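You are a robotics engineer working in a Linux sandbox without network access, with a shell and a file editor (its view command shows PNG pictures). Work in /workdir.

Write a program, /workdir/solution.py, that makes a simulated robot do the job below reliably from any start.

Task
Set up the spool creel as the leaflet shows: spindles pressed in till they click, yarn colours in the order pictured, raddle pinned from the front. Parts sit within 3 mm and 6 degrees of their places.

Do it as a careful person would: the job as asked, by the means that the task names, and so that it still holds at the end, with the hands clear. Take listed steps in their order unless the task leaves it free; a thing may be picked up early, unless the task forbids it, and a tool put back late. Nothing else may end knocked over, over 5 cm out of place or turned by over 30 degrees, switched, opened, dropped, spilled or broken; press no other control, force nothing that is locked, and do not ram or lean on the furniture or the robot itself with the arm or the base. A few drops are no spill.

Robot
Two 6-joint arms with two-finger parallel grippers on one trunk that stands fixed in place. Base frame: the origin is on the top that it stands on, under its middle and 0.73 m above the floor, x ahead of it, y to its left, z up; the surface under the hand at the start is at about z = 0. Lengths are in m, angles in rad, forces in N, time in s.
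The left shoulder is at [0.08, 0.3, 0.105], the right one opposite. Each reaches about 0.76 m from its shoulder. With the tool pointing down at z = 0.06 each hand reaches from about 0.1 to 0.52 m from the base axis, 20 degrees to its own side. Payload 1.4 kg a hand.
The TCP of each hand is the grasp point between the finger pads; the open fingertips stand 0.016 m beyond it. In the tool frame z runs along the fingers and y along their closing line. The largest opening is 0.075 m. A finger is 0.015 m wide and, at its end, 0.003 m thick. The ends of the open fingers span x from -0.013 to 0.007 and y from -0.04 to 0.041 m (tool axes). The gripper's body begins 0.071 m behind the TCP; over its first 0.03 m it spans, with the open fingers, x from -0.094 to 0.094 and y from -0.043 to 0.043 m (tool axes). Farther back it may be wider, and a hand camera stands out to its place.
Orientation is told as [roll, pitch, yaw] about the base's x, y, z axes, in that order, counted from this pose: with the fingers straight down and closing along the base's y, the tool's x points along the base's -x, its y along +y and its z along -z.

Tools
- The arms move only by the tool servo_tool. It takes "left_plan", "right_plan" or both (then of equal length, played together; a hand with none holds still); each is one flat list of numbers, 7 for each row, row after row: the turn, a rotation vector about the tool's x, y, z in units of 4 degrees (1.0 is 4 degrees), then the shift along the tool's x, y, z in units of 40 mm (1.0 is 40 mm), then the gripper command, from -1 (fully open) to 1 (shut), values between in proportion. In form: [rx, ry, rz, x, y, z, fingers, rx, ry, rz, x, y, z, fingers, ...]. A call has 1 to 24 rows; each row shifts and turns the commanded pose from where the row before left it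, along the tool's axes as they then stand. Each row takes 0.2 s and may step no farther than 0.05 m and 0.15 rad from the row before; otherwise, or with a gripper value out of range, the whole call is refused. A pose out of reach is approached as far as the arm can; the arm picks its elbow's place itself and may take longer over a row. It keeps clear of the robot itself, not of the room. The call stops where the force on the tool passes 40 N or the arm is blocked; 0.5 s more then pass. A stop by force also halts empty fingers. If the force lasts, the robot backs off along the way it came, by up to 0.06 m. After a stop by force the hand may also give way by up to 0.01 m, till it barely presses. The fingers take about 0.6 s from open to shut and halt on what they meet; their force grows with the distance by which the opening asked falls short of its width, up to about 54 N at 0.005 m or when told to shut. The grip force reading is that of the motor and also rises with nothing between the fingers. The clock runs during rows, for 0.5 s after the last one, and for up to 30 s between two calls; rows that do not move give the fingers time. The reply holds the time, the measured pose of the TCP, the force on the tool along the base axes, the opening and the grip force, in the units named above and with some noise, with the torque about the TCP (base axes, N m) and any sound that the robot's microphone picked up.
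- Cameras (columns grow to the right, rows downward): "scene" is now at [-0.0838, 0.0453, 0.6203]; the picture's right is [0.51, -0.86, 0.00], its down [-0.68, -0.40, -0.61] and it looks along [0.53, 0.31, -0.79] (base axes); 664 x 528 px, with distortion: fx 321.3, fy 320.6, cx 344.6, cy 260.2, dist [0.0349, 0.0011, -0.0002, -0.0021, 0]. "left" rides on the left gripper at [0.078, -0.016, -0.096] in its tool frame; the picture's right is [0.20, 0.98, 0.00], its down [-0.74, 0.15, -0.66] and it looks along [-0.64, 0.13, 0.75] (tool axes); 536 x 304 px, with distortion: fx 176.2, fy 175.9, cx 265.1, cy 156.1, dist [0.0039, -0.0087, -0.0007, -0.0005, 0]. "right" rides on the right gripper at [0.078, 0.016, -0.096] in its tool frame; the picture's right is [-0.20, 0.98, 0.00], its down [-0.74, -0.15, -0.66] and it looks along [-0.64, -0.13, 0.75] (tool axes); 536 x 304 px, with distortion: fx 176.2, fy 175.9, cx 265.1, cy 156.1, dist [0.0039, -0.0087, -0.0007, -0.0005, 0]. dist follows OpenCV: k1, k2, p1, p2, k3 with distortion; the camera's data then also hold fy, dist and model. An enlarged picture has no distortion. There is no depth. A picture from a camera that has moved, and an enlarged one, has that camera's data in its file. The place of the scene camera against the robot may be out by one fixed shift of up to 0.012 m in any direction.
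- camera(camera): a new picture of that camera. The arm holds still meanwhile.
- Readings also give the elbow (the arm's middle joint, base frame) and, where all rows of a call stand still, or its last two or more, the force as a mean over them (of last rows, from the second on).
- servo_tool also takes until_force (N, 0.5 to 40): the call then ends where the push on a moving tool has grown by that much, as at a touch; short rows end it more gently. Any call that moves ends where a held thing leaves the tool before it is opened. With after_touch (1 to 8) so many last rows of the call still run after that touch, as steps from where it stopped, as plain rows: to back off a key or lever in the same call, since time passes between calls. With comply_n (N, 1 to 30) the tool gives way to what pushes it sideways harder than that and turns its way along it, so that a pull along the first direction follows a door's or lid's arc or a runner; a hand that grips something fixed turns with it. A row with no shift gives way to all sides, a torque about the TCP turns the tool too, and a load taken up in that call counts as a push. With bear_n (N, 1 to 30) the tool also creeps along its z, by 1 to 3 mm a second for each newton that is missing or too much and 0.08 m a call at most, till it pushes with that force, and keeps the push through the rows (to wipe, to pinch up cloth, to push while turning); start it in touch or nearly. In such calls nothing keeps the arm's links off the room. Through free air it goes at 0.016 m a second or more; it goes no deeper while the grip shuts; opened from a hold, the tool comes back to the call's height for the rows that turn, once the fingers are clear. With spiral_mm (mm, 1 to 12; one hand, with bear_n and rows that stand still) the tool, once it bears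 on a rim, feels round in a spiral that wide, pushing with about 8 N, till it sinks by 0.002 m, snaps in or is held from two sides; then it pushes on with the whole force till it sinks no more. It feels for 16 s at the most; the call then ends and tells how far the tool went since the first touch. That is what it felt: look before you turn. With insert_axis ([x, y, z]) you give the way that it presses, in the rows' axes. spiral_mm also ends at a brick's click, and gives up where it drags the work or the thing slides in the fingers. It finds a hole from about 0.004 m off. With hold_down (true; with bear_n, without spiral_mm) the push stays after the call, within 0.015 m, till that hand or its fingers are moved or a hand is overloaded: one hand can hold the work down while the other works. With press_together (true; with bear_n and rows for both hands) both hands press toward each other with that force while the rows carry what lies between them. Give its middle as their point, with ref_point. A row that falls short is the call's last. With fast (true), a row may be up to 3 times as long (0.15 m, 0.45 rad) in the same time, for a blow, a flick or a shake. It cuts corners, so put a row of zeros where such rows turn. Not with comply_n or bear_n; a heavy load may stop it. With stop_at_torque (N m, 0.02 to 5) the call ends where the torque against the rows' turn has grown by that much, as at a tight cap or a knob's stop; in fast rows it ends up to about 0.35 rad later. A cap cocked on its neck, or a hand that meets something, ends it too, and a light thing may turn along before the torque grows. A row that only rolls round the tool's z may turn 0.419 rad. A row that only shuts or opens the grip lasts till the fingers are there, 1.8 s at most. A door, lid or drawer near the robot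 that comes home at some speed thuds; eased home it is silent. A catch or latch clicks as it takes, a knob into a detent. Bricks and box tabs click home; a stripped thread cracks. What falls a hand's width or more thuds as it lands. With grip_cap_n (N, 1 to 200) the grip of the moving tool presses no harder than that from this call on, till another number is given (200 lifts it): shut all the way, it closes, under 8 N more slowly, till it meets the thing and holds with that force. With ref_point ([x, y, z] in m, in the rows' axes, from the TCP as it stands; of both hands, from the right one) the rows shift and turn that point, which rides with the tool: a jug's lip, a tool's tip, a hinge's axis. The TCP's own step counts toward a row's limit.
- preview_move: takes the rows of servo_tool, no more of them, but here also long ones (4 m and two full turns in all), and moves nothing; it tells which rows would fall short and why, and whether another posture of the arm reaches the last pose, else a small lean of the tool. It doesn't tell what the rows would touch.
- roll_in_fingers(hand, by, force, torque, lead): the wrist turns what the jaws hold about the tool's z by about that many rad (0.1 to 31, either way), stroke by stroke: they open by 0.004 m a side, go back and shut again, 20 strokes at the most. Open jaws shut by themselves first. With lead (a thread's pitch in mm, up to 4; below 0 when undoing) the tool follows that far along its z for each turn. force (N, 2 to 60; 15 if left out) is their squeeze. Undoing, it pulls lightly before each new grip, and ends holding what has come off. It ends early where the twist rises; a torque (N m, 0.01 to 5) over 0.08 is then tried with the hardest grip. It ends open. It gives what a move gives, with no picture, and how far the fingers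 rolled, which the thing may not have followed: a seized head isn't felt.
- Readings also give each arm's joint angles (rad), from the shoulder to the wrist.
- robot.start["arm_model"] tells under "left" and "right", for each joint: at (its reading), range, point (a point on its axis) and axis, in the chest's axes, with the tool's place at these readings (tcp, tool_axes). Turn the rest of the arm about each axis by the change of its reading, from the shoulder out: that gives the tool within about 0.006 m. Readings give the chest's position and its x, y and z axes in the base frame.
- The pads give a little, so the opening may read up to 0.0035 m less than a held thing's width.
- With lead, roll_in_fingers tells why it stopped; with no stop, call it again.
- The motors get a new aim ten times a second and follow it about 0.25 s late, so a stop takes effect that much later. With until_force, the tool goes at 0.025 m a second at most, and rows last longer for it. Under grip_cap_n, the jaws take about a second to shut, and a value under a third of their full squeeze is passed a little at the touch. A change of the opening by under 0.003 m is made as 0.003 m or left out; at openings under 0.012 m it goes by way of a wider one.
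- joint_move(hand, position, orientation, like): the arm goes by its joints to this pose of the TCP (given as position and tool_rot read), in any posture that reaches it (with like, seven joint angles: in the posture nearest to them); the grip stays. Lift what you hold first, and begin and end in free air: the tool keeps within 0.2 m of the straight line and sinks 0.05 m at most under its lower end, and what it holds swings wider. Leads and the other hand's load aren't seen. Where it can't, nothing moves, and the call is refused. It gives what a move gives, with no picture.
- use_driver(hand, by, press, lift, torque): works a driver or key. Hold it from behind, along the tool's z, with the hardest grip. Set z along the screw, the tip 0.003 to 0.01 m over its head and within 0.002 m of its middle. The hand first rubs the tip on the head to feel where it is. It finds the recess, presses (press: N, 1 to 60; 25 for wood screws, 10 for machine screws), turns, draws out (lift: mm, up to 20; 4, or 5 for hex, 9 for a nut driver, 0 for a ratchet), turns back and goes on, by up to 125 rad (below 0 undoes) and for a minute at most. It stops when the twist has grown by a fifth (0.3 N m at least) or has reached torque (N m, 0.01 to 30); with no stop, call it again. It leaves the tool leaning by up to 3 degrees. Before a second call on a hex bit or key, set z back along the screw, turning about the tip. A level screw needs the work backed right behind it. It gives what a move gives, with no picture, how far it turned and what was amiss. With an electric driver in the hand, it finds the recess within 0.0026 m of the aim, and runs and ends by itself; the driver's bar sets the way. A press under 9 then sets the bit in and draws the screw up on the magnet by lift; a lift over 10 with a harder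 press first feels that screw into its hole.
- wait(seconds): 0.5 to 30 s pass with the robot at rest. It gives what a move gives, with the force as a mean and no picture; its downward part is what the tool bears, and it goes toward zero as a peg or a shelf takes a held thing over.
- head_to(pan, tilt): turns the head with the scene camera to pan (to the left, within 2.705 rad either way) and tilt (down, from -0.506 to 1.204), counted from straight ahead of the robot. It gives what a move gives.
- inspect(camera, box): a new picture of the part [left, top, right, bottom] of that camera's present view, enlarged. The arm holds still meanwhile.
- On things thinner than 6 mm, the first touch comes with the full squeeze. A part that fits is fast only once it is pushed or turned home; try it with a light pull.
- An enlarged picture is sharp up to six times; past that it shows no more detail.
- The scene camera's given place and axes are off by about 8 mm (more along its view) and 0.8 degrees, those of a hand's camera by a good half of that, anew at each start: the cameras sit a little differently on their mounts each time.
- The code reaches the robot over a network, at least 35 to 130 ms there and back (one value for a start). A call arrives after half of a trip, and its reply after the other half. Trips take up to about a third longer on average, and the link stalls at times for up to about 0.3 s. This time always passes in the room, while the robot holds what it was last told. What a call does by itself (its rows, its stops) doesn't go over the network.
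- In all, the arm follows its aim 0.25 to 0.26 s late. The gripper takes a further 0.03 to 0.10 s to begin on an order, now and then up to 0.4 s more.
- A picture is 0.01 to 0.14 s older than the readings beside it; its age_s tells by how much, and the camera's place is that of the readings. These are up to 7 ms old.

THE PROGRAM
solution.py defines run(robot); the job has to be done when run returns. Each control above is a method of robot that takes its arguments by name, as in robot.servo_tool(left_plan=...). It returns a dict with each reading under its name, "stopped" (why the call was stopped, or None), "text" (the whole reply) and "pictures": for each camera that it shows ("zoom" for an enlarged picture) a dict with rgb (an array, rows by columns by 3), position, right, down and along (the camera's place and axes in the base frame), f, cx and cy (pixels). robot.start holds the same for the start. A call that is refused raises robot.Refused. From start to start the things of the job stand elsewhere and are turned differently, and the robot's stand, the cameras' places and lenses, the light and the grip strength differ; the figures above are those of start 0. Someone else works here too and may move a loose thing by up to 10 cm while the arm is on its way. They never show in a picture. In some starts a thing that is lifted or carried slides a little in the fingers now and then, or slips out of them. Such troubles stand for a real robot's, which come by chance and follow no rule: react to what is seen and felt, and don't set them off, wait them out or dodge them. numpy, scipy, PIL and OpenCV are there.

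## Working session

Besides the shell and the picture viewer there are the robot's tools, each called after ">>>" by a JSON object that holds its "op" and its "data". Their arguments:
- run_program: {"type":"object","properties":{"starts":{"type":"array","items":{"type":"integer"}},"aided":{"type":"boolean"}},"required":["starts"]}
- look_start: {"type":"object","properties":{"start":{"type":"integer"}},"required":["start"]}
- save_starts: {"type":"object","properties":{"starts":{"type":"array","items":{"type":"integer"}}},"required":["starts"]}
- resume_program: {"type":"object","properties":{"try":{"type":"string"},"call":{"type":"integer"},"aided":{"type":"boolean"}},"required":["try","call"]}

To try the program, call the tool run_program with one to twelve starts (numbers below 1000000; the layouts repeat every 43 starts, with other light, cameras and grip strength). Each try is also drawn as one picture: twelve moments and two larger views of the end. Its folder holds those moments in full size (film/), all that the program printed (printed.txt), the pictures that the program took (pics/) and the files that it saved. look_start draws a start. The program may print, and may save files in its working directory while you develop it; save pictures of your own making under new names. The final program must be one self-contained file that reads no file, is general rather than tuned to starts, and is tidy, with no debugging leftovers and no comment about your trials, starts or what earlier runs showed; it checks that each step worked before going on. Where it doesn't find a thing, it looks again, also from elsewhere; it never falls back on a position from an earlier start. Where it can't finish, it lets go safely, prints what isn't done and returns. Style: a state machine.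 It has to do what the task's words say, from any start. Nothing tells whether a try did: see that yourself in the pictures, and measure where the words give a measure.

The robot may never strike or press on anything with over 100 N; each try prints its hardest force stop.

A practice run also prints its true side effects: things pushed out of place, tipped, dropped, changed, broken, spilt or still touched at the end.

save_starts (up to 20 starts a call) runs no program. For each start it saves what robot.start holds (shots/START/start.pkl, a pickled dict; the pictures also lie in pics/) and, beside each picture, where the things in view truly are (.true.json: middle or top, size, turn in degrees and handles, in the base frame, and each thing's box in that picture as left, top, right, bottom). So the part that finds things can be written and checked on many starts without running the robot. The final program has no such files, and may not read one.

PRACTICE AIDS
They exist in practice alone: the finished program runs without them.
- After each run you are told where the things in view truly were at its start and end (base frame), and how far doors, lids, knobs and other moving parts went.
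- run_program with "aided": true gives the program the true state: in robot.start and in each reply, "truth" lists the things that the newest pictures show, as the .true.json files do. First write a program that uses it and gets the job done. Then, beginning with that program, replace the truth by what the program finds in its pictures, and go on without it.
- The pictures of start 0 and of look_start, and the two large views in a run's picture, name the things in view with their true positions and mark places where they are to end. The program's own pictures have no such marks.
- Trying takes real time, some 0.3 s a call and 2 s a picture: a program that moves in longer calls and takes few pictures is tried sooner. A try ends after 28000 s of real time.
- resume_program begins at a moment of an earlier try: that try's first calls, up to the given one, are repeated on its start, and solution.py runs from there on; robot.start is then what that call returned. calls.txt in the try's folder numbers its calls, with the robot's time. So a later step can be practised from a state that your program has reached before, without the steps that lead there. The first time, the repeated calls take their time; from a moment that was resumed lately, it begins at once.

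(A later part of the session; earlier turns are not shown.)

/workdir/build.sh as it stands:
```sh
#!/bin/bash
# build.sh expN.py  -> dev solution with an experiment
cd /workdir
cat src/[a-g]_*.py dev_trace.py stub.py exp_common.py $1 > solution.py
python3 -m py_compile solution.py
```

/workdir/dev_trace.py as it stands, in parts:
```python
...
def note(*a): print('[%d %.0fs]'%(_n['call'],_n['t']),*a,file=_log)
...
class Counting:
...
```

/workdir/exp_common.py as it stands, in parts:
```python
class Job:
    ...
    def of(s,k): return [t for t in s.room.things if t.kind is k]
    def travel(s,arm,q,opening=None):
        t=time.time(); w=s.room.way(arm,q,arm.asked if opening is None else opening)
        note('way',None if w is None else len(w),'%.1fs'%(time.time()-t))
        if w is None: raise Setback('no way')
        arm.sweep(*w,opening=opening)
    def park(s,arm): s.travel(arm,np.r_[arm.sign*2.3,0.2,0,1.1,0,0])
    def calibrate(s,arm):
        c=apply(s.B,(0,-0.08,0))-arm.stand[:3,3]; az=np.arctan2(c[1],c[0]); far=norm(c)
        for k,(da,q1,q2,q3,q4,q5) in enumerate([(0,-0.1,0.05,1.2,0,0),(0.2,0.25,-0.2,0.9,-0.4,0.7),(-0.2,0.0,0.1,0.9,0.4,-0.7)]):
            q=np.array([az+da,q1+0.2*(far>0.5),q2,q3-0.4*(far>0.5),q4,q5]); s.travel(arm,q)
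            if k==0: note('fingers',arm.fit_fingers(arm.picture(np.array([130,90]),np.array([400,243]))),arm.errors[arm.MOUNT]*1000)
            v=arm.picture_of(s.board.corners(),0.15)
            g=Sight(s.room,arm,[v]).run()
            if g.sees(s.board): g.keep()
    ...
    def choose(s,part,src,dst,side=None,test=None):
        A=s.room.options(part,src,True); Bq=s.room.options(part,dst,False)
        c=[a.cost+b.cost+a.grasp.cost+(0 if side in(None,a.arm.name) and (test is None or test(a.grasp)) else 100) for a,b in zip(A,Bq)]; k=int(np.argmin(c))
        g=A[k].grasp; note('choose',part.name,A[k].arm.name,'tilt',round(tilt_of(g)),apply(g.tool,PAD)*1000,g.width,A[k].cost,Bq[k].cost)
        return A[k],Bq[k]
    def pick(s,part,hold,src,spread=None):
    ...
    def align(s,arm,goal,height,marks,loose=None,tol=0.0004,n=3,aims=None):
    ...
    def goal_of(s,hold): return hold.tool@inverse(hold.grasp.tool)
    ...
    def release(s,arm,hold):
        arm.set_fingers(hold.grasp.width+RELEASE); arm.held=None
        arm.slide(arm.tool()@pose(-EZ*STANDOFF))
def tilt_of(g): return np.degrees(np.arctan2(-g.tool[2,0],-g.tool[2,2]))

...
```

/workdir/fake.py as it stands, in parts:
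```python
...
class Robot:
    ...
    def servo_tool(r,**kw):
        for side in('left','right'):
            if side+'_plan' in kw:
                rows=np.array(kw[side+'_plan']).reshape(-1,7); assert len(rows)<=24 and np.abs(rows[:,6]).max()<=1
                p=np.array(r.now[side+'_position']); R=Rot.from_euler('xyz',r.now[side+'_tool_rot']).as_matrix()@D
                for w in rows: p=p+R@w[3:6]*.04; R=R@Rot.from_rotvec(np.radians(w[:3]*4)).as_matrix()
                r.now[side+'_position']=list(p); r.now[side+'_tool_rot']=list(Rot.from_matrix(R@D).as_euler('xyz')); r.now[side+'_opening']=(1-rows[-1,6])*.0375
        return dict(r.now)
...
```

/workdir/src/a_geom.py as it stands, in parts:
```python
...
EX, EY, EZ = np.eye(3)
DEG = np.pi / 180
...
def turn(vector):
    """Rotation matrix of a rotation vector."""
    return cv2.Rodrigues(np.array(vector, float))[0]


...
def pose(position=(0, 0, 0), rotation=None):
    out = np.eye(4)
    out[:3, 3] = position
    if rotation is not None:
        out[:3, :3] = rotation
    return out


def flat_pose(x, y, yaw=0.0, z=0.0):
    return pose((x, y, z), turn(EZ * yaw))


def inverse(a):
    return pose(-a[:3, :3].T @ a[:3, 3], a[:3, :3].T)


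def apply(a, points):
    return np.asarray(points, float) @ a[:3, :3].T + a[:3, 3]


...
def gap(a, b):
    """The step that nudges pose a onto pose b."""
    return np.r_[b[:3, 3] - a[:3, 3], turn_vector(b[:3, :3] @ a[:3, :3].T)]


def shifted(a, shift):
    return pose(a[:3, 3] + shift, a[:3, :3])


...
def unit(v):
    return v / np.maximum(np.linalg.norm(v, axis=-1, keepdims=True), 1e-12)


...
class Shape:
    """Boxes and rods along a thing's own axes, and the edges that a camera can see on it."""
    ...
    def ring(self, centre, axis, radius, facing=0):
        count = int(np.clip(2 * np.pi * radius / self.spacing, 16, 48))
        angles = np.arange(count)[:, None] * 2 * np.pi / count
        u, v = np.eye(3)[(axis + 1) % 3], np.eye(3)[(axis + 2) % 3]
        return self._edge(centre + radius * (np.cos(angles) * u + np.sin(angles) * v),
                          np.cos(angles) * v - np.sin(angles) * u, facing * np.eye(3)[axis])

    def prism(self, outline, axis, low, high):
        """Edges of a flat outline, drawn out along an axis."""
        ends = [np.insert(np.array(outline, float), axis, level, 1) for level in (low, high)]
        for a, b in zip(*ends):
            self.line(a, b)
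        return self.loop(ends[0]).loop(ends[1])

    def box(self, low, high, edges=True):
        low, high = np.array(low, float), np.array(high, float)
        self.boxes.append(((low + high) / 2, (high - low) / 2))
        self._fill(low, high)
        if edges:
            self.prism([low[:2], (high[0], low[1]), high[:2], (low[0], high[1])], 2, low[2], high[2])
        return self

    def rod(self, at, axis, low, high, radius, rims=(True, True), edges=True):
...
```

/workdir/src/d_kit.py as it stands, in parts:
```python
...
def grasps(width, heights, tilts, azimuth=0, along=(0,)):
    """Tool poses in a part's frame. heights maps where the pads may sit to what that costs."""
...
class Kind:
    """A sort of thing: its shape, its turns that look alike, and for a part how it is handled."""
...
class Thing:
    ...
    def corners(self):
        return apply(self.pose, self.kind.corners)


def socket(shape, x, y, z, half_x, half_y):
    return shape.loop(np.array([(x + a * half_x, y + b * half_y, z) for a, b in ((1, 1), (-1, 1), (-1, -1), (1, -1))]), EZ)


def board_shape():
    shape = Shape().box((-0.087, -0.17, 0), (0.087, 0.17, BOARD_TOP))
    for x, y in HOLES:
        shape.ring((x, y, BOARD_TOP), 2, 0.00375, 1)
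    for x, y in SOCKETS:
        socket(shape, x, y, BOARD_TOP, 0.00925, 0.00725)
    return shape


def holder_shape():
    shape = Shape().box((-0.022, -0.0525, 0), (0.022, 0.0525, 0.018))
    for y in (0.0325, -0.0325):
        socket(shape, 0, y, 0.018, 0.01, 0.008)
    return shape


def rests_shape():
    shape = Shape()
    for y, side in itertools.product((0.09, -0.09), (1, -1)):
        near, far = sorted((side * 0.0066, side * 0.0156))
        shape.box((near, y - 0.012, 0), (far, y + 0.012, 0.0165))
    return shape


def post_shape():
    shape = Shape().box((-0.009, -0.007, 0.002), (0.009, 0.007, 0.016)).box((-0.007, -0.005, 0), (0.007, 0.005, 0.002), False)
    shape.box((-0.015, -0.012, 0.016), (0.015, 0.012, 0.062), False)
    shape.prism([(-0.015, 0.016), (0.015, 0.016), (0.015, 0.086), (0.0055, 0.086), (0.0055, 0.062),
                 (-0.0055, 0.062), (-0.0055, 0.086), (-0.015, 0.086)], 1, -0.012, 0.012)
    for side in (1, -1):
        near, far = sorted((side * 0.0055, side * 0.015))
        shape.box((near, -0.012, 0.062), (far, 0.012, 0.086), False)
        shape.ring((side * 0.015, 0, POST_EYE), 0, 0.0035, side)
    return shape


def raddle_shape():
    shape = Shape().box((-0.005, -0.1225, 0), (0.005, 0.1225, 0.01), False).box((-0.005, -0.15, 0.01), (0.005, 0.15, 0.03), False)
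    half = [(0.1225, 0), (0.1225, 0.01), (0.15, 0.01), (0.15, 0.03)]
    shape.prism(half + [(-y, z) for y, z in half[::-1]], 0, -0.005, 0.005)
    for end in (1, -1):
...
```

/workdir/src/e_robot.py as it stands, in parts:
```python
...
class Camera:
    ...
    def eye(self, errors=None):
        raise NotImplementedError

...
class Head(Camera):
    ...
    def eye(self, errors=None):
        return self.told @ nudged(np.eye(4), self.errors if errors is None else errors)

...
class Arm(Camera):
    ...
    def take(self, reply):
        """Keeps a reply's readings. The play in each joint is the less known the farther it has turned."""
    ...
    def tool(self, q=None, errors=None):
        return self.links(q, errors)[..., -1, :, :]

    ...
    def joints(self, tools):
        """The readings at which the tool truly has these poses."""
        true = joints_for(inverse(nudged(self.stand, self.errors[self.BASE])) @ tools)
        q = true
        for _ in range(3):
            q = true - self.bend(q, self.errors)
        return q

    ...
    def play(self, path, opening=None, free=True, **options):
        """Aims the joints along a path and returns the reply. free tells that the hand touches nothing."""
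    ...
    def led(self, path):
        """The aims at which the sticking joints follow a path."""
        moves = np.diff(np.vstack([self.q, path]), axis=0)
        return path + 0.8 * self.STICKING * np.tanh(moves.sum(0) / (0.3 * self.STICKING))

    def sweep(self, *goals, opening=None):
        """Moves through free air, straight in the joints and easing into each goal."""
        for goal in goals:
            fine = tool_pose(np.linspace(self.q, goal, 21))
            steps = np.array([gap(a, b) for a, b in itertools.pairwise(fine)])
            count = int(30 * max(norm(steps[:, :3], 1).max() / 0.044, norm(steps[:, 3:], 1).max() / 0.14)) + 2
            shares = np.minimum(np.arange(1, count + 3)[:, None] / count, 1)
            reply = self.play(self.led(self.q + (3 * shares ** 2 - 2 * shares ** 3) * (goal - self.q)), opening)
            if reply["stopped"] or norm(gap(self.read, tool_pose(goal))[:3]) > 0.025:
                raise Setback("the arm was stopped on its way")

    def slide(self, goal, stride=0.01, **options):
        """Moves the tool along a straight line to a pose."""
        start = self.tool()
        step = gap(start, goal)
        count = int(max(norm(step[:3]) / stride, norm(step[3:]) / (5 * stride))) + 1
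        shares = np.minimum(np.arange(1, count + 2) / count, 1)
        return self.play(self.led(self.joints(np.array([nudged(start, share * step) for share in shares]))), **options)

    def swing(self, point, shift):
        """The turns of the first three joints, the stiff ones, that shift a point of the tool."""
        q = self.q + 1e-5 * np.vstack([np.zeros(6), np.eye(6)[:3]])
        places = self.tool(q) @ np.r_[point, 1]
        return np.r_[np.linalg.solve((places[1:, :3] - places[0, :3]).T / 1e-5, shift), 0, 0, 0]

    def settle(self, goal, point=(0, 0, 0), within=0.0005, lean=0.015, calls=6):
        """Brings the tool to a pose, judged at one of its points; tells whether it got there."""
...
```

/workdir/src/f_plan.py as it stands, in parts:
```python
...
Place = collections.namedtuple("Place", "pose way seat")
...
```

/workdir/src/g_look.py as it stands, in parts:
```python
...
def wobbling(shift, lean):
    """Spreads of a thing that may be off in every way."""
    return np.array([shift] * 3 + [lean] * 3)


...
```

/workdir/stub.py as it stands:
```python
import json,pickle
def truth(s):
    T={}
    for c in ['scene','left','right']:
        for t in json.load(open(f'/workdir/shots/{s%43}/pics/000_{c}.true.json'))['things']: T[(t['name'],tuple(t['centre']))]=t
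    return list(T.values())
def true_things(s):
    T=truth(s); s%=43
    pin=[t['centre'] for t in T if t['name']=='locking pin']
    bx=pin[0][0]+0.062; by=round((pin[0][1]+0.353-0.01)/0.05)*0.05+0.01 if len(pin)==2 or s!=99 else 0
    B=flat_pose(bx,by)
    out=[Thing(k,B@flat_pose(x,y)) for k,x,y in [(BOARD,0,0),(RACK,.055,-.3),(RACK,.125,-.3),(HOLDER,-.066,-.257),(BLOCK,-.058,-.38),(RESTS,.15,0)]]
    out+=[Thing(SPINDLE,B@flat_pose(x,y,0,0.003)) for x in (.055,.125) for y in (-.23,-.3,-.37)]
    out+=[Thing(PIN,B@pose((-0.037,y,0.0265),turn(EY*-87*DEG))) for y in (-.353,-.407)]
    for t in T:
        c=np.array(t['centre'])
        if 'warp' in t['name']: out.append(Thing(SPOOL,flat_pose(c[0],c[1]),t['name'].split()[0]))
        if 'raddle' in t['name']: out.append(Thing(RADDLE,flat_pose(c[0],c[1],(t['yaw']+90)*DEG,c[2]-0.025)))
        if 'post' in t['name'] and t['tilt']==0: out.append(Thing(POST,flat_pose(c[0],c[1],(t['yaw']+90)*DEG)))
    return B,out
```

View /workdir/view/a.png

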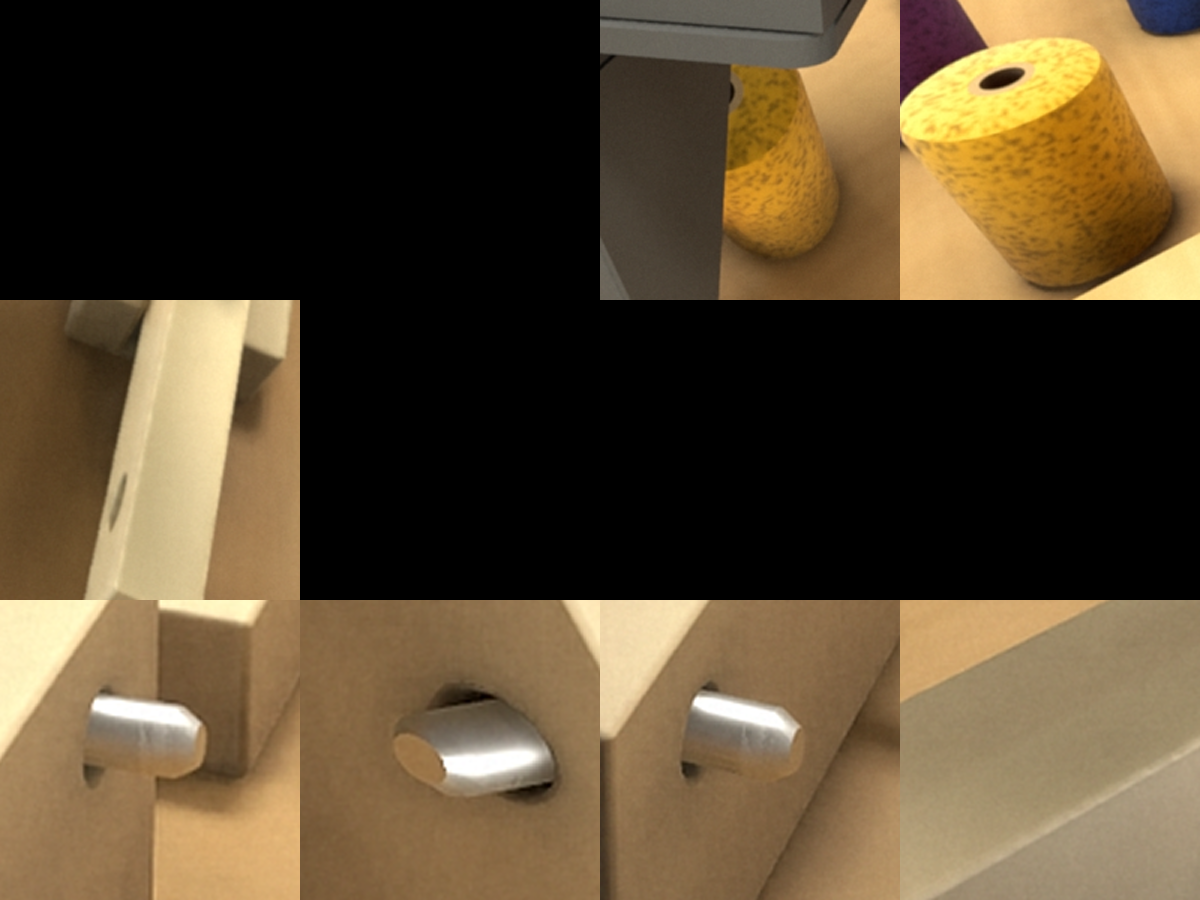

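```bash
cd /workdir && python3 - <<'E'
s=open('src/d_kit.py').read()
a=s.index("def board_shape")
s=s[:a]+'''def board_shape():
    shape = Shape().box((-0.087, -0.17, 0), (0.087, 0.17, BOARD_TOP))
    for x, y in HOLES:
        shape.ring((x, y, BOARD_TOP), 2, 0.0041, 1)
    for x, y in SOCKETS:
        socket(shape, x, y, BOARD_TOP, 0.0092, 0.0072)
    return shape


def holder_shape():
    shape = Shape().box((-0.0219, -0.0523, 0), (0.0219, 0.0523, 0.0177))
    for y in (0.0325, -0.0325):
        socket(shape, 0, y, 0.0177, 0.01, 0.008)
    return shape


def rests_shape():
    shape = Shape()
    for y, side in itertools.product((0.09, -0.09), (1, -1)):
        near, far = sorted((side * 0.006, side * 0.0148))
        shape.box((near, y - 0.0118, 0), (far, y + 0.0118, 0.0171))
    return shape


def spindle_shape():
    shape = Shape().rod((0, 0), 2, 0, 0.0143, 0.004, (False, False)).rod((0, 0), 2, 0.0143, 0.0252, 0.0119)
    return shape.rod((0, 0), 2, 0.0252, 0.103, 0.004, (False, False)).rod((0, 0), 2, 0.103, 0.106, 0.002, edges=False)


def spool_shape():
    shape = Shape().rod((0, 0), 2, 0.002, 0.066, 0.0218).rod((0, 0), 2, 0, 0.068, 0.007, edges=False)
    return shape.ring((0, 0, 0.068), 2, 0.0046, 1).ring((0, 0, 0), 2, 0.0046, -1)


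def post_shape():
    shape = Shape().box((-0.009, -0.007, 0.0016), (0.009, 0.007, 0.016)).box((-0.007, -0.005, 0), (0.007, 0.005, 0.002), False)
    shape.box((-0.01475, -0.01175, 0.016), (0.01475, 0.01175, 0.0617), False)
    half = [(0.01475, 0.016), (0.01475, 0.0856), (0.00555, 0.0856), (0.00555, 0.0617)]
    shape.prism(half + [(-x, z) for x, z in half[::-1]], 1, -0.01175, 0.01175)
    for side in (1, -1):
        near, far = sorted((side * 0.00555, side * 0.01475))
        shape.box((near, -0.01175, 0.0617), (far, 0.01175, 0.0856), False)
        shape.ring((side * 0.015, 0, POST_EYE), 0, 0.0035, side)
    return shape


def raddle_shape():
    shape = Shape().box((-0.0049, -0.1222, 0), (0.0049, 0.1222, 0.009), False).box((-0.0049, -0.15, 0.009), (0.0049, 0.15, 0.0294), False)
    half = [(0.1222, 0), (0.1222, 0.009), (0.1499, 0.009), (0.1499, 0.0294)]
    shape.prism(half + [(-y, z) for y, z in half[::-1]], 0, -0.0049, 0.0049)
    for end in (1, -1):
        for side in (1, -1):
            shape.ring((side * 0.005, end * 0.135, RADDLE_EYE), 0, 0.0038, side)
        for y in (0.025, 0.05, 0.075, 0.1):
            shape.rod((0, end * y), 2, 0.0294, 0.049, 0.0019, (False, False))
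    return shape


def pin_shape():
    shape = Shape().rod((0, 0), 2, 0.0015, 0.0348, 0.003, (False, False)).rod((0, 0), 2, 0.0348, 0.048, 0.0079)
    return shape.rod((0, 0), 2, 0, 0.0015, 0.0016, edges=False).rod((0, 0), 2, 0.048, 0.051, 0.0049, edges=False).ring((0, 0, 0.051), 2, 0.0049, 1)


BOARD_TOP = 0.024
POST_EYE = 0.073
RADDLE_EYE = 0.0191
HOLES = np.array([(0.058, 0.125), (0, 0.075), (0.058, 0.025), (0, -0.025), (0.058, -0.075), (0, -0.125)])
SOCKETS = np.array([(-0.062, 0.135), (-0.062, -0.135)])

BOARD = Kind("base", board_shape())
RACK = Kind("spindle rack", Shape().box((-0.015, -0.09, 0), (0.015, 0.09, 0.0177)))
HOLDER = Kind("post holder", holder_shape())
BLOCK = Kind("pin block", Shape().box((-0.0124, -0.0449, 0), (0.0124, 0.0449, 0.0396)))
RESTS = Kind("raddle rests", rests_shape())

SPINDLE = Kind("spindle", spindle_shape(), 24, 0.014,
               grasps(0.008, {0.058: 0, 0.07: 0.15, 0.085: 0.4, 0.097: 0.8}, range(0, 76, 15)))
SPOOL = Kind("spool", spool_shape(), 24, 0.08, grasps(0.044, {0.04: 0, 0.052: 0.1}, range(-30, 76, 15)), 25)
POST = Kind("post", post_shape(), 2, 0.016,
            grasps(0.024, {0.048: 0}, range(-60, 76, 15)) + grasps(0.03, {0.055: 0, 0.075: 0.15}, range(-60, 76, 15), 90))
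RADDLE = Kind("raddle", raddle_shape(), 2, 0.034,
              grasps(0.01, {0.02: 0}, range(-45, 46, 15), 90, (0, 0.037, -0.037, 0.062, -0.062)))
PIN = Kind("pin", pin_shape(), 24, 0.035,
           grasps(0.016, {0.0505: 0, 0.0525: 0.3, 0.055: 0.8}, range(-60, 31, 10)) + grasps(0.016, {0.048: 0, 0.051: 0.5}, range(60, 121, 10)))
'''
open('src/d_kit.py','w').write(s)
s=open('stub.py').read()
s=s.replace("(HOLDER,-.066,-.257),(BLOCK,-.058,-.38)","(HOLDER,-.065,-.2575),(BLOCK,-.0575,-.38)").replace("flat_pose(x,y,0,0.003)","flat_pose(x,y,0,0.004)").replace("pose((-0.037,y,0.0265),turn(EY*-87*DEG))","pose((-0.0368,y,0.028),turn(EY*-92*DEG))")
open('stub.py','w').write(s)
s=open('src/e_robot.py').read()
old=s[s.index("        moves = np.diff("):s.index("    def sweep(")]
s=s.replace(old,'''        leads, lead = [], np.zeros(6)
        for move in np.diff(np.vstack([self.q, path]), axis=0):
            lead = np.clip(lead + 3 * move, -0.8 * self.STICKING, 0.8 * self.STICKING)
            leads.append(lead)
        return path + np.array(leads)

''')
open('src/e_robot.py','w').write(s)
E
cat > exp5.py <<'E'
def stir(L,tip,depth,radius,n=16,turns=2.5):
    k=np.arange(1,n+1)/n; r=radius*np.sin(np.pi*k)**0.7; a=2*np.pi*turns*k
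    return L.play(L.led(np.array([L.q+L.swing(tip,np.array([r[i]*np.cos(a[i]),r[i]*np.sin(a[i]),-depth*k[i]])) for i in range(n)])),free=False)
def run(robot):
    j=Job(Counting(robot))
    for a in j.arms: a.sweep(np.array([0,-0.1,0.03,1.2,0,0]))
    L,R=j.arms; rng=np.random.default_rng(1)
    j.park(R); j.calibrate(L); G=np.array([.001,.0003,.001,.005,.015,.005])
    for k,(p,h) in enumerate(list(zip(j.of(SPINDLE),HOLES))[:3]):
        src=Place(p.pose,EZ*0.027,j.fix); dst=Place(j.B@flat_pose(*h,0,0.01),EZ*0.03,j.fix)
        a,b=j.choose(p,src,dst,'left',lambda g: abs(tilt_of(g)-[15,30,45][k])<1)
        j.pick(p,a,src); goal=j.goal_of(b)
        j.travel(L,L.joints(goal@pose(EZ*0.035)@inverse(L.grip)))
        j.align(L,goal,0.026,[j.board],n=1,tol=0.002)
        def est(): return gap(np.eye(4),inverse(goal)@p.pose)*np.r_[[1000]*3,[1/DEG]*3]
        def look():
            j.look(L,np.vstack([p.corners(),goal[:3,3]]),None,G,[j.board],0.15,apply(p.pose,[(x,y,z) for x in(-.012,.012) for y in(-.012,.012) for z in(-.004,.028)]))
            return est()
        for t in range(13):
            off=unit(rng.normal(0,1,2))*0.0007*(t//3)*(t<12); c0=_n['call']; rad=[0,0.0012,0.0022][t%3]+0.0012*(t==12)
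            ok=L.settle(goal@pose((*off,0.016))@inverse(L.grip),L.grip[:3,3],0.0008,calls=4); e0=est(); e=look()
            stir(L,L.grip[:3,3],e[2]/1000-0.0095,rad); e1=est(); f=look()
            note('want',off*1000,'seen',e[:3],'calls',_n['call']-c0,'rad',rad*1000,'down',e1[:3],'seen',f[:5],'Fz',L.force[2],'IN' if f[2]<12 else 'OUT')
            if t<12: L.slide(shifted(L.tool(),EZ*(0.019-f[2]/1000)))
        if f[2]>12: return
        L.slide(shifted(L.tool(),-EZ*f[2]/1000),0.004,free=False); note('deep',est(),look(),L.force); q0=L.aim
        for d in range(1,9):
            r=L.play([q0+L.swing(L.grip[:3,3],-EZ*0.0025*d)]*2,free=False); note('push',d,est()[:3],L.force)
            if 'snap' in r['text'] or r['stopped']: break
        L.play([q0]*2,free=False); note('back',est(),look(),L.force)
        j.release(L,b)
        j.look(L,p.corners(),{p:wobbling(0.002,0.02)},None,[j.board]); e=gap(goal,p.pose); note('final',e[:3]*1000,e[3:]/DEG)
E
./build.sh exp5.py
```

```text
(no output)
```

>>> {"op": "run_program", "data": {"starts": [0]}}

```text
start 0: the program ran to its end; ended at 290 s after 316 calls; force stops 0; side effects: sc spindle1 is still touched; picture: runs/026_start0/film.png
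truly, at the start (base frame, m): blue warp spool middle [0.327, 0.695, 0.034], turned -92.0 degrees; orange warp spool middle [0.136, 0.556, 0.034], turned -98.0 degrees; cream warp spool middle [0.49, 0.687, 0.034], turned -93.0 degrees; green warp spool middle [0.102, 0.663, 0.034], turned 119.0 degrees; yellow warp spool middle [0.268, 0.574, 0.034], turned -91.0 degrees; red warp spool middle [0.506, 0.609, 0.034], turned 124.0 degrees; forked post middle [0.45, -0.089, 0.043], turned 79.0 degrees; forked post middle [0.247, -0.087, 0.043], turned 136.0 degrees; raddle middle [0.458, 0.36, 0.027], turned -90.0 degrees; locking pin middle [0.246, 0.007, 0.028], turned -90.0 degrees; locking pin middle [0.246, -0.047, 0.028], turned -90.0 degrees; spool spindle middle [0.363, 0.13, 0.057], turned -90.0 degrees; spool spindle middle [0.363, 0.06, 0.057], turned -90.0 degrees; spool spindle middle [0.363, -0.01, 0.057], turned -90.0 degrees; spool spindle middle [0.433, 0.13, 0.057], turned -90.0 degrees; spool spindle middle [0.433, 0.06, 0.057], turned -90.0 degrees
truly, at the end (base frame, m): blue warp spool middle [0.327, 0.695, 0.034], turned -92.0 degrees; cream warp spool middle [0.49, 0.687, 0.034], turned -93.0 degrees; green warp spool middle [0.102, 0.663, 0.034], turned 119.0 degrees; yellow warp spool middle [0.268, 0.574, 0.034], turned -91.0 degrees; red warp spool middle [0.506, 0.609, 0.034], turned 124.0 degrees; forked post middle [0.45, -0.089, 0.043], turned 79.0 degrees; forked post middle [0.247, -0.087, 0.043], turned 136.0 degrees; raddle middle [0.458, 0.36, 0.027], turned -90.0 degrees; locking pin middle [0.246, 0.007, 0.028], turned -90.0 degrees; locking pin middle [0.246, -0.047, 0.028], turned -90.0 degrees; spool spindle middle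 [0.366, 0.485, 0.063], turned -60.0 degrees; spool spindle middle [0.308, 0.436, 0.077], turned -59.0 degrees; spool spindle middle [0.363, -0.01, 0.057], turned -90.0 degrees; spool spindle middle [0.433, 0.13, 0.057], turned -90.0 degrees; spool spindle middle [0.433, 0.06, 0.057], turned -90.0 degrees; spool spindle middle [0.433, -0.01, 0.057], turned -90.0 degrees
```

```bash
cd /workdir && grep -v "pic \|way\|grip_cap" runs/026*/out.txt | cut -d']' -f2- | tr -s ' ' | cut -c1-170
```

```text
 fingers True [-2.08 -1.94 3.39 -3.87 -0.66 3.12]
 choose spindle left tilt 15 [ 0. 0. 70.] 0.008 0.6826559311791358 0.5872499203822005
 pre-close [ 0.44 -0.32 0.17 6.71 -4.22 4.28]
 grip off [ -0.49 -0.02 1.25 -0.07 -11.75 0.02]
 align h 0.026 off [ 1.7 -6.26 -1.39] [-0.23 -0.39 0.08]
 want [0. 0.] seen [ 0.2 -0.11 16.11] calls 7 rad 0.0 down [ 2.63 0.37 11.96] seen [ 2.83 0.66 12.89 -0.24 0.39] Fz -0.4 OUT
 want [ 0. -0.] seen [-1.96 0.6 15.24] calls 9 rad 1.2 down [-0.14 1.59 9.69] seen [ 0.75 -0.05 10.26 -0.33 0.79] Fz -1.3 IN
 want [0. 0.] seen [ 1.96 0.92 16.62] calls 9 rad 2.2 down [ 0.96 -0.52 9.36] seen [ 0.8 -0.1 9.38 -0.12 1.5 ] Fz 2.5 IN
 want [-0.48 0.51] seen [-3.1 -0.31 14.77] calls 9 rad 0.0 down [-3.24 0.22 12.56] seen [-2. -0.11 13.43 0.12 0.8 ] Fz 3.9 OUT
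 want [0.54 0.44] seen [-0.49 -0.58 14.88] calls 9 rad 1.2 down [-2.13 -0.69 12.38] seen [-1.1 -0.52 13.33 0.15 0.92] Fz 10.0 OUT
 want [0.04 0.7 ] seen [-0.85 -0.72 14.74] calls 6 rad 2.2 down [-1.76 -1.35 11.97] seen [ 0.59 0.24 12.53 -0.08 0.66] Fz 8.6 OUT
 want [-1.37 -0.3 ] seen [-1.75 -0.69 15.68] calls 8 rad 0.0 down [-0.69 -0.16 12.44] seen [ 0.01 -0.87 12.75 -0.12 0.4 ] Fz 6.4 OUT
 want [-0.88 1.09] seen [-1.65 0.72 15.13] calls 7 rad 1.2 down [-1.66 0.5 11.78] seen [-0.79 0.48 12.63 -0.15 0.82] Fz 6.4 OUT
 want [ 0.19 -1.39] seen [-0.5 -1.4 15.94] calls 6 rad 2.2 down [-0.11 -2.4 11.95] seen [ 0.85 -2.42 13.06 -0.18 0.43] Fz 4.4 OUT
 want [-1.99 -0.66] seen [-1.71 -0.39 15.58] calls 9 rad 0.0 down [-1.63 -0.3 12.36] seen [-1.11 -0.23 12.82 -0.01 0.77] Fz 4.7 OUT
 want [ 0.06 -2.1 ] seen [-0.49 -3.12 15.5 ] calls 8 rad 1.2 down [-1.56 -2.98 12.07] seen [-0.23 -3.18 13.26 -0.17 0.95] Fz 7.4 OUT
 want [1.66 1.29] seen [ 2.29 0.98 16.41] calls 9 rad 2.2 down [ 4.68 1.57 12.47] seen [ 5.26 3.1 13.71 -0.25 0.32] Fz 6.8 OUT
 want [-0. -0.] seen [ 0.55 -0.16 15.94] calls 9 rad 1.2 down [0.51 0.02 9.76] seen [ 1.27 0.15 10.2 0.12 0.72] Fz 0.1 IN
 deep [ 1.47 0.93 1.73 0.13 0.49 -0.15] [ 1.56 0.17 2.01 0.09 0.64 -0.27] [-0.1 -0.5 2.1]
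 push 1 [ 1.12 0. -0.55] [-6.5 -3.6 1.1]
 push 2 [ 1.01 0.56 -1.23] [-5.7 -4.7 7.1]
 push 3 [ 0.66 0.41 -1.93] [-4.6 -2.9 13.6]
 push 4 [ 0.27 0.24 -2.97] [-4.8 -2.9 16.4]
 l 2 rows err [-5.16 -2.61 10.51] [ -1 25 10 -38 0 0] F [-5.4 -3.3 19.9] w 6.7 g 54.4 ['snap']
 push 5 [-3.07 -0.12 -3.97] [-5.4 -3.3 19.9]
 back [-1.54 -0.93 -1.09 0.06 1.55 -0.41] [ 0.5 0.03 -0.71 0.24 0.2 -0.29] [7.5 4.4 1.9]
 final [ 0.61 0.55 -1.3 ] [ 0.24 -0.13 -0.29]
 choose spindle left tilt 30 [ 0. 0. 58.] 0.008 0.6038359790166223 0.6052122476965192
 pre-close [-0.47 1.19 -1.2 2.11 2.52 4.7 ]
 grip off [ 1.04 0.23 1.63 -1.02 -11.91 0.58]
 align h 0.026 off [-0.42 0.36 -0.36] [-0.6 0.06 0.42]
 want [-0. -0.] seen [-0.32 0.95 16.55] calls 9 rad 0.0 down [-0.13 1.53 13.53] seen [ 0.48 1.75 14.44 -0.17 1.41] Fz 7.7 OUT
 want [0. 0.] seen [-0.62 0.48 15.69] calls 9 rad 1.2 down [-2. 1.18 13.64] seen [-0.93 1.58 14.51 -0.21 1.97] Fz 14.2 OUT
 want [ 0. -0.] seen [-0.63 0.95 15.12] calls 9 rad 2.2 down [ 0.91 -0.01 10.42] seen [ 0.91 -0.68 10.6 -0.6 1.57] Fz 1.6 IN
 want [-0.13 0.69] seen [ 0.35 1.12 15.79] calls 7 rad 0.0 down [ 1.44 1.17 13.5 ] seen [ 1.92 1.2 14.55 -0.38 1.02] Fz 10.5 OUT
 want [0.49 0.5 ] seen [ 0.41 1.55 15.25] calls 9 rad 1.2 down [-0.25 0.83 13.5 ] seen [ 0.43 1.04 14.36 -0.46 1.94] Fz 14.7 OUT
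 want [-0.21 -0.67] seen [-2.15 -0.71 14.67] calls 9 rad 2.2 down [-3.55 -1.48 13.14] seen [-2.78 -0.14 14.53 -0.24 1.49] Fz 14.4 OUT
 want [1.17 0.76] seen [ 0.02 0.7 14.67] calls 9 rad 0.0 down [-0.88 -0. 13.4 ] seen [-0.28 0.08 14.42 -0.25 1.81] Fz 12.5 OUT
 want [-1.22 -0.68] seen [-1.11 -0.04 15.68] calls 9 rad 1.2 down [-2.64 -0.78 12.8 ] seen [-1.63 -0.55 14.4 0.22 0.87] Fz 15.0 OUT
 want [-0.11 -1.4 ] seen [-1.49 -1.26 14.76] calls 8 rad 2.2 down [ 0.11 -0.11 8.99] seen [ 0.78 -0.75 9.33 0.54 0.95] Fz -0.9 IN
 want [-1.51 1.46] seen [-1.16 1.62 16.47] calls 9 rad 0.0 down [-1.36 1.71 13.31] seen [-0.65 1.23 14.38 -0.28 1.29] Fz 11.7 OUT
 want [ 0.15 -2.09] seen [ 0. 0.01 15.29] calls 8 rad 1.2 down [ 0.54 -0.04 8.31] seen [ 0.73 -0.95 8.57 0.06 1.8 ] Fz -2.1 IN
 want [1.16 1.75] seen [ 1.35 1.79 16.23] calls 7 rad 2.2 down [ 0.66 -0.24 9.11] seen [ 0.84 -0.62 9.46 -0.34 1.74] Fz 2.3 IN
 want [ 0. -0.] seen [-0.17 -0.34 15.94] calls 7 rad 1.2 down [-1.76 -1.87 12.63] seen [-0.37 -0.36 14.39 -0.24 1.63] Fz 16.3 OUT
```

```bash
cd /workdir && cat > exp4.py <<'E'
def run(robot):
    j=Job(Counting(robot)); L,R=j.arms
    L.sweep(np.array([0,-0.1,0.03,1.2,0,0]))
    q0=np.array([0,0.2,0.2,0.9,0,0]); L.sweep(q0)
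    def go(rows,**kw):
        L.take(robot.servo_tool(left_plan=[float(v) for r in rows for v in (*r,-1)],**kw)); return np.r_[L.read[:3,3],L.q]*1000
    for name,row,n,kw in [('shift',[0,0,0,0,.0015,0],1,{}),('shift',[0,0,0,0,.0015,0],8,{}),('shiftx',[0,0,0,.0015,0,0],1,{}),('rot',[0,.003,0,0,0,0],1,{}),('rot',[0,.003,0,0,0,0],8,{}),('rotz',[0,0,.003,0,0,0],1,{}),
             ('until',[0,0,0,0,.0015,0],1,dict(until_force=39)),('fast',[0,0,0,0,.0015,0],1,dict(fast=True)),('comply',[0,0,0,0,.0015,0],1,dict(comply_n=30)),('big',[0,0,0,0,.02,0],2,{}),('bigrot',[0,.05,0,0,0,0],2,{})]:
        P=[]
        for k in range(24):
            P.append(go([np.array(row)*(-1)**(k*n+i) for i in range(n)],**kw))
        P=np.array(P)[3:]; note(name,n,'std',P.std(0),'diff',np.diff(P,axis=0).std(0)[:3])
E
./build.sh exp4.py
```

```text
(no output)
```

>>> {"op": "run_program", "data": {"starts": [0]}}

```text
start 0: the program ran to its end; ended at 280 s after 266 calls; force stops 0; side effects: none; picture: runs/027_start0/film.png
truly, at the start (base frame, m): blue warp spool middle [0.327, 0.695, 0.034], turned -92.0 degrees; orange warp spool middle [0.136, 0.556, 0.034], turned -98.0 degrees; cream warp spool middle [0.49, 0.687, 0.034], turned -93.0 degrees; green warp spool middle [0.102, 0.663, 0.034], turned 119.0 degrees; yellow warp spool middle [0.268, 0.574, 0.034], turned -91.0 degrees; red warp spool middle [0.506, 0.609, 0.034], turned 124.0 degrees; forked post middle [0.45, -0.089, 0.043], turned 79.0 degrees; forked post middle [0.247, -0.087, 0.043], turned 136.0 degrees; raddle middle [0.458, 0.36, 0.027], turned -90.0 degrees; locking pin middle [0.246, 0.007, 0.028], turned -90.0 degrees; locking pin middle [0.246, -0.047, 0.028], turned -90.0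 degrees; spool spindle middle [0.363, 0.13, 0.057], turned -90.0 degrees; spool spindle middle [0.363, 0.06, 0.057], turned -90.0 degrees; spool spindle middle [0.363, -0.01, 0.057], turned -90.0 degrees; spool spindle middle [0.433, 0.13, 0.057], turned -90.0 degrees; spool spindle middle [0.433, 0.06, 0.057], turned -90.0 degrees
truly, at the end (base frame, m): blue warp spool middle [0.327, 0.695, 0.034], turned -92.0 degrees; orange warp spool middle [0.136, 0.556, 0.034], turned -98.0 degrees; cream warp spool middle [0.49, 0.687, 0.034], turned -93.0 degrees; green warp spool middle [0.102, 0.663, 0.034], turned 119.0 degrees; yellow warp spool middle [0.268, 0.574, 0.034], turned -91.0 degrees; red warp spool middle [0.506, 0.609, 0.034], turned 124.0 degrees; forked post middle [0.45, -0.089, 0.043], turned 79.0 degrees; forked post middle [0.247, -0.087, 0.043], turned 136.0 degrees; raddle middle [0.458, 0.36, 0.027], turned -90.0 degrees; locking pin middle [0.246, 0.007, 0.028], turned -90.0 degrees; locking pin middle [0.246, -0.047, 0.028], turned -90.0 degrees; spool spindle middle [0.363, 0.13, 0.057], turned -90.0 degrees; spool spindle middle [0.363, 0.06, 0.057], turned -90.0 degrees; spool spindle middle [0.363, -0.01, 0.057], turned -90.0 degrees; spool spindle middle [0.433, 0.13, 0.057], turned -90.0 degrees; spool spindle middle [0.433, 0.06, 0.057], turned -90.0 degrees
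```

```bash
cd /workdir && cut -d']' -f2- runs/027*/out.txt
```

```text
 shift 1 std [0.26 0.31 0.32 0.81 0.63 1.69 1.43 0.3  0.67] diff [0.2  0.32 0.14]
 shift 8 std [0.53 0.32 0.38 0.92 0.61 1.8  1.44 0.68 0.84] diff [0.48 0.46 0.47]
 shiftx 1 std [0.27 0.29 0.22 0.83 0.91 0.84 0.88 0.16 0.57] diff [0.19 0.31 0.22]
 rot 1 std [0.41 0.19 0.21 0.55 1.02 1.95 0.81 0.39 0.54] diff [0.13 0.25 0.08]
 rot 8 std [0.42 0.39 0.4  1.13 0.74 1.29 0.98 0.56 0.79] diff [0.5  0.58 0.53]
 rotz 1 std [0.6  0.36 0.3  1.06 1.28 2.47 0.8  0.19 0.68] diff [0.23 0.33 0.14]
 until 1 std [0.4  0.61 0.15 1.82 0.97 1.52 0.57 0.42 1.16] diff [0.12 0.54 0.09]
 fast 1 std [0.22 0.29 0.15 0.85 0.59 0.9  0.72 0.16 0.56] diff [0.14 0.46 0.09]
 comply 1 std [0.15 0.29 0.07 0.84 0.5  0.87 0.39 0.12 0.44] diff [0.06 0.18 0.04]
 big 2 std [0.67 0.31 0.52 0.87 0.53 2.25 1.01 0.57 0.89] diff [0.46 0.42 0.37]
 bigrot 2 std [0.35 0.35 0.36 1.06 0.77 2.13 1.19 0.51 0.45] diff [0.24 0.41 0.22]
```

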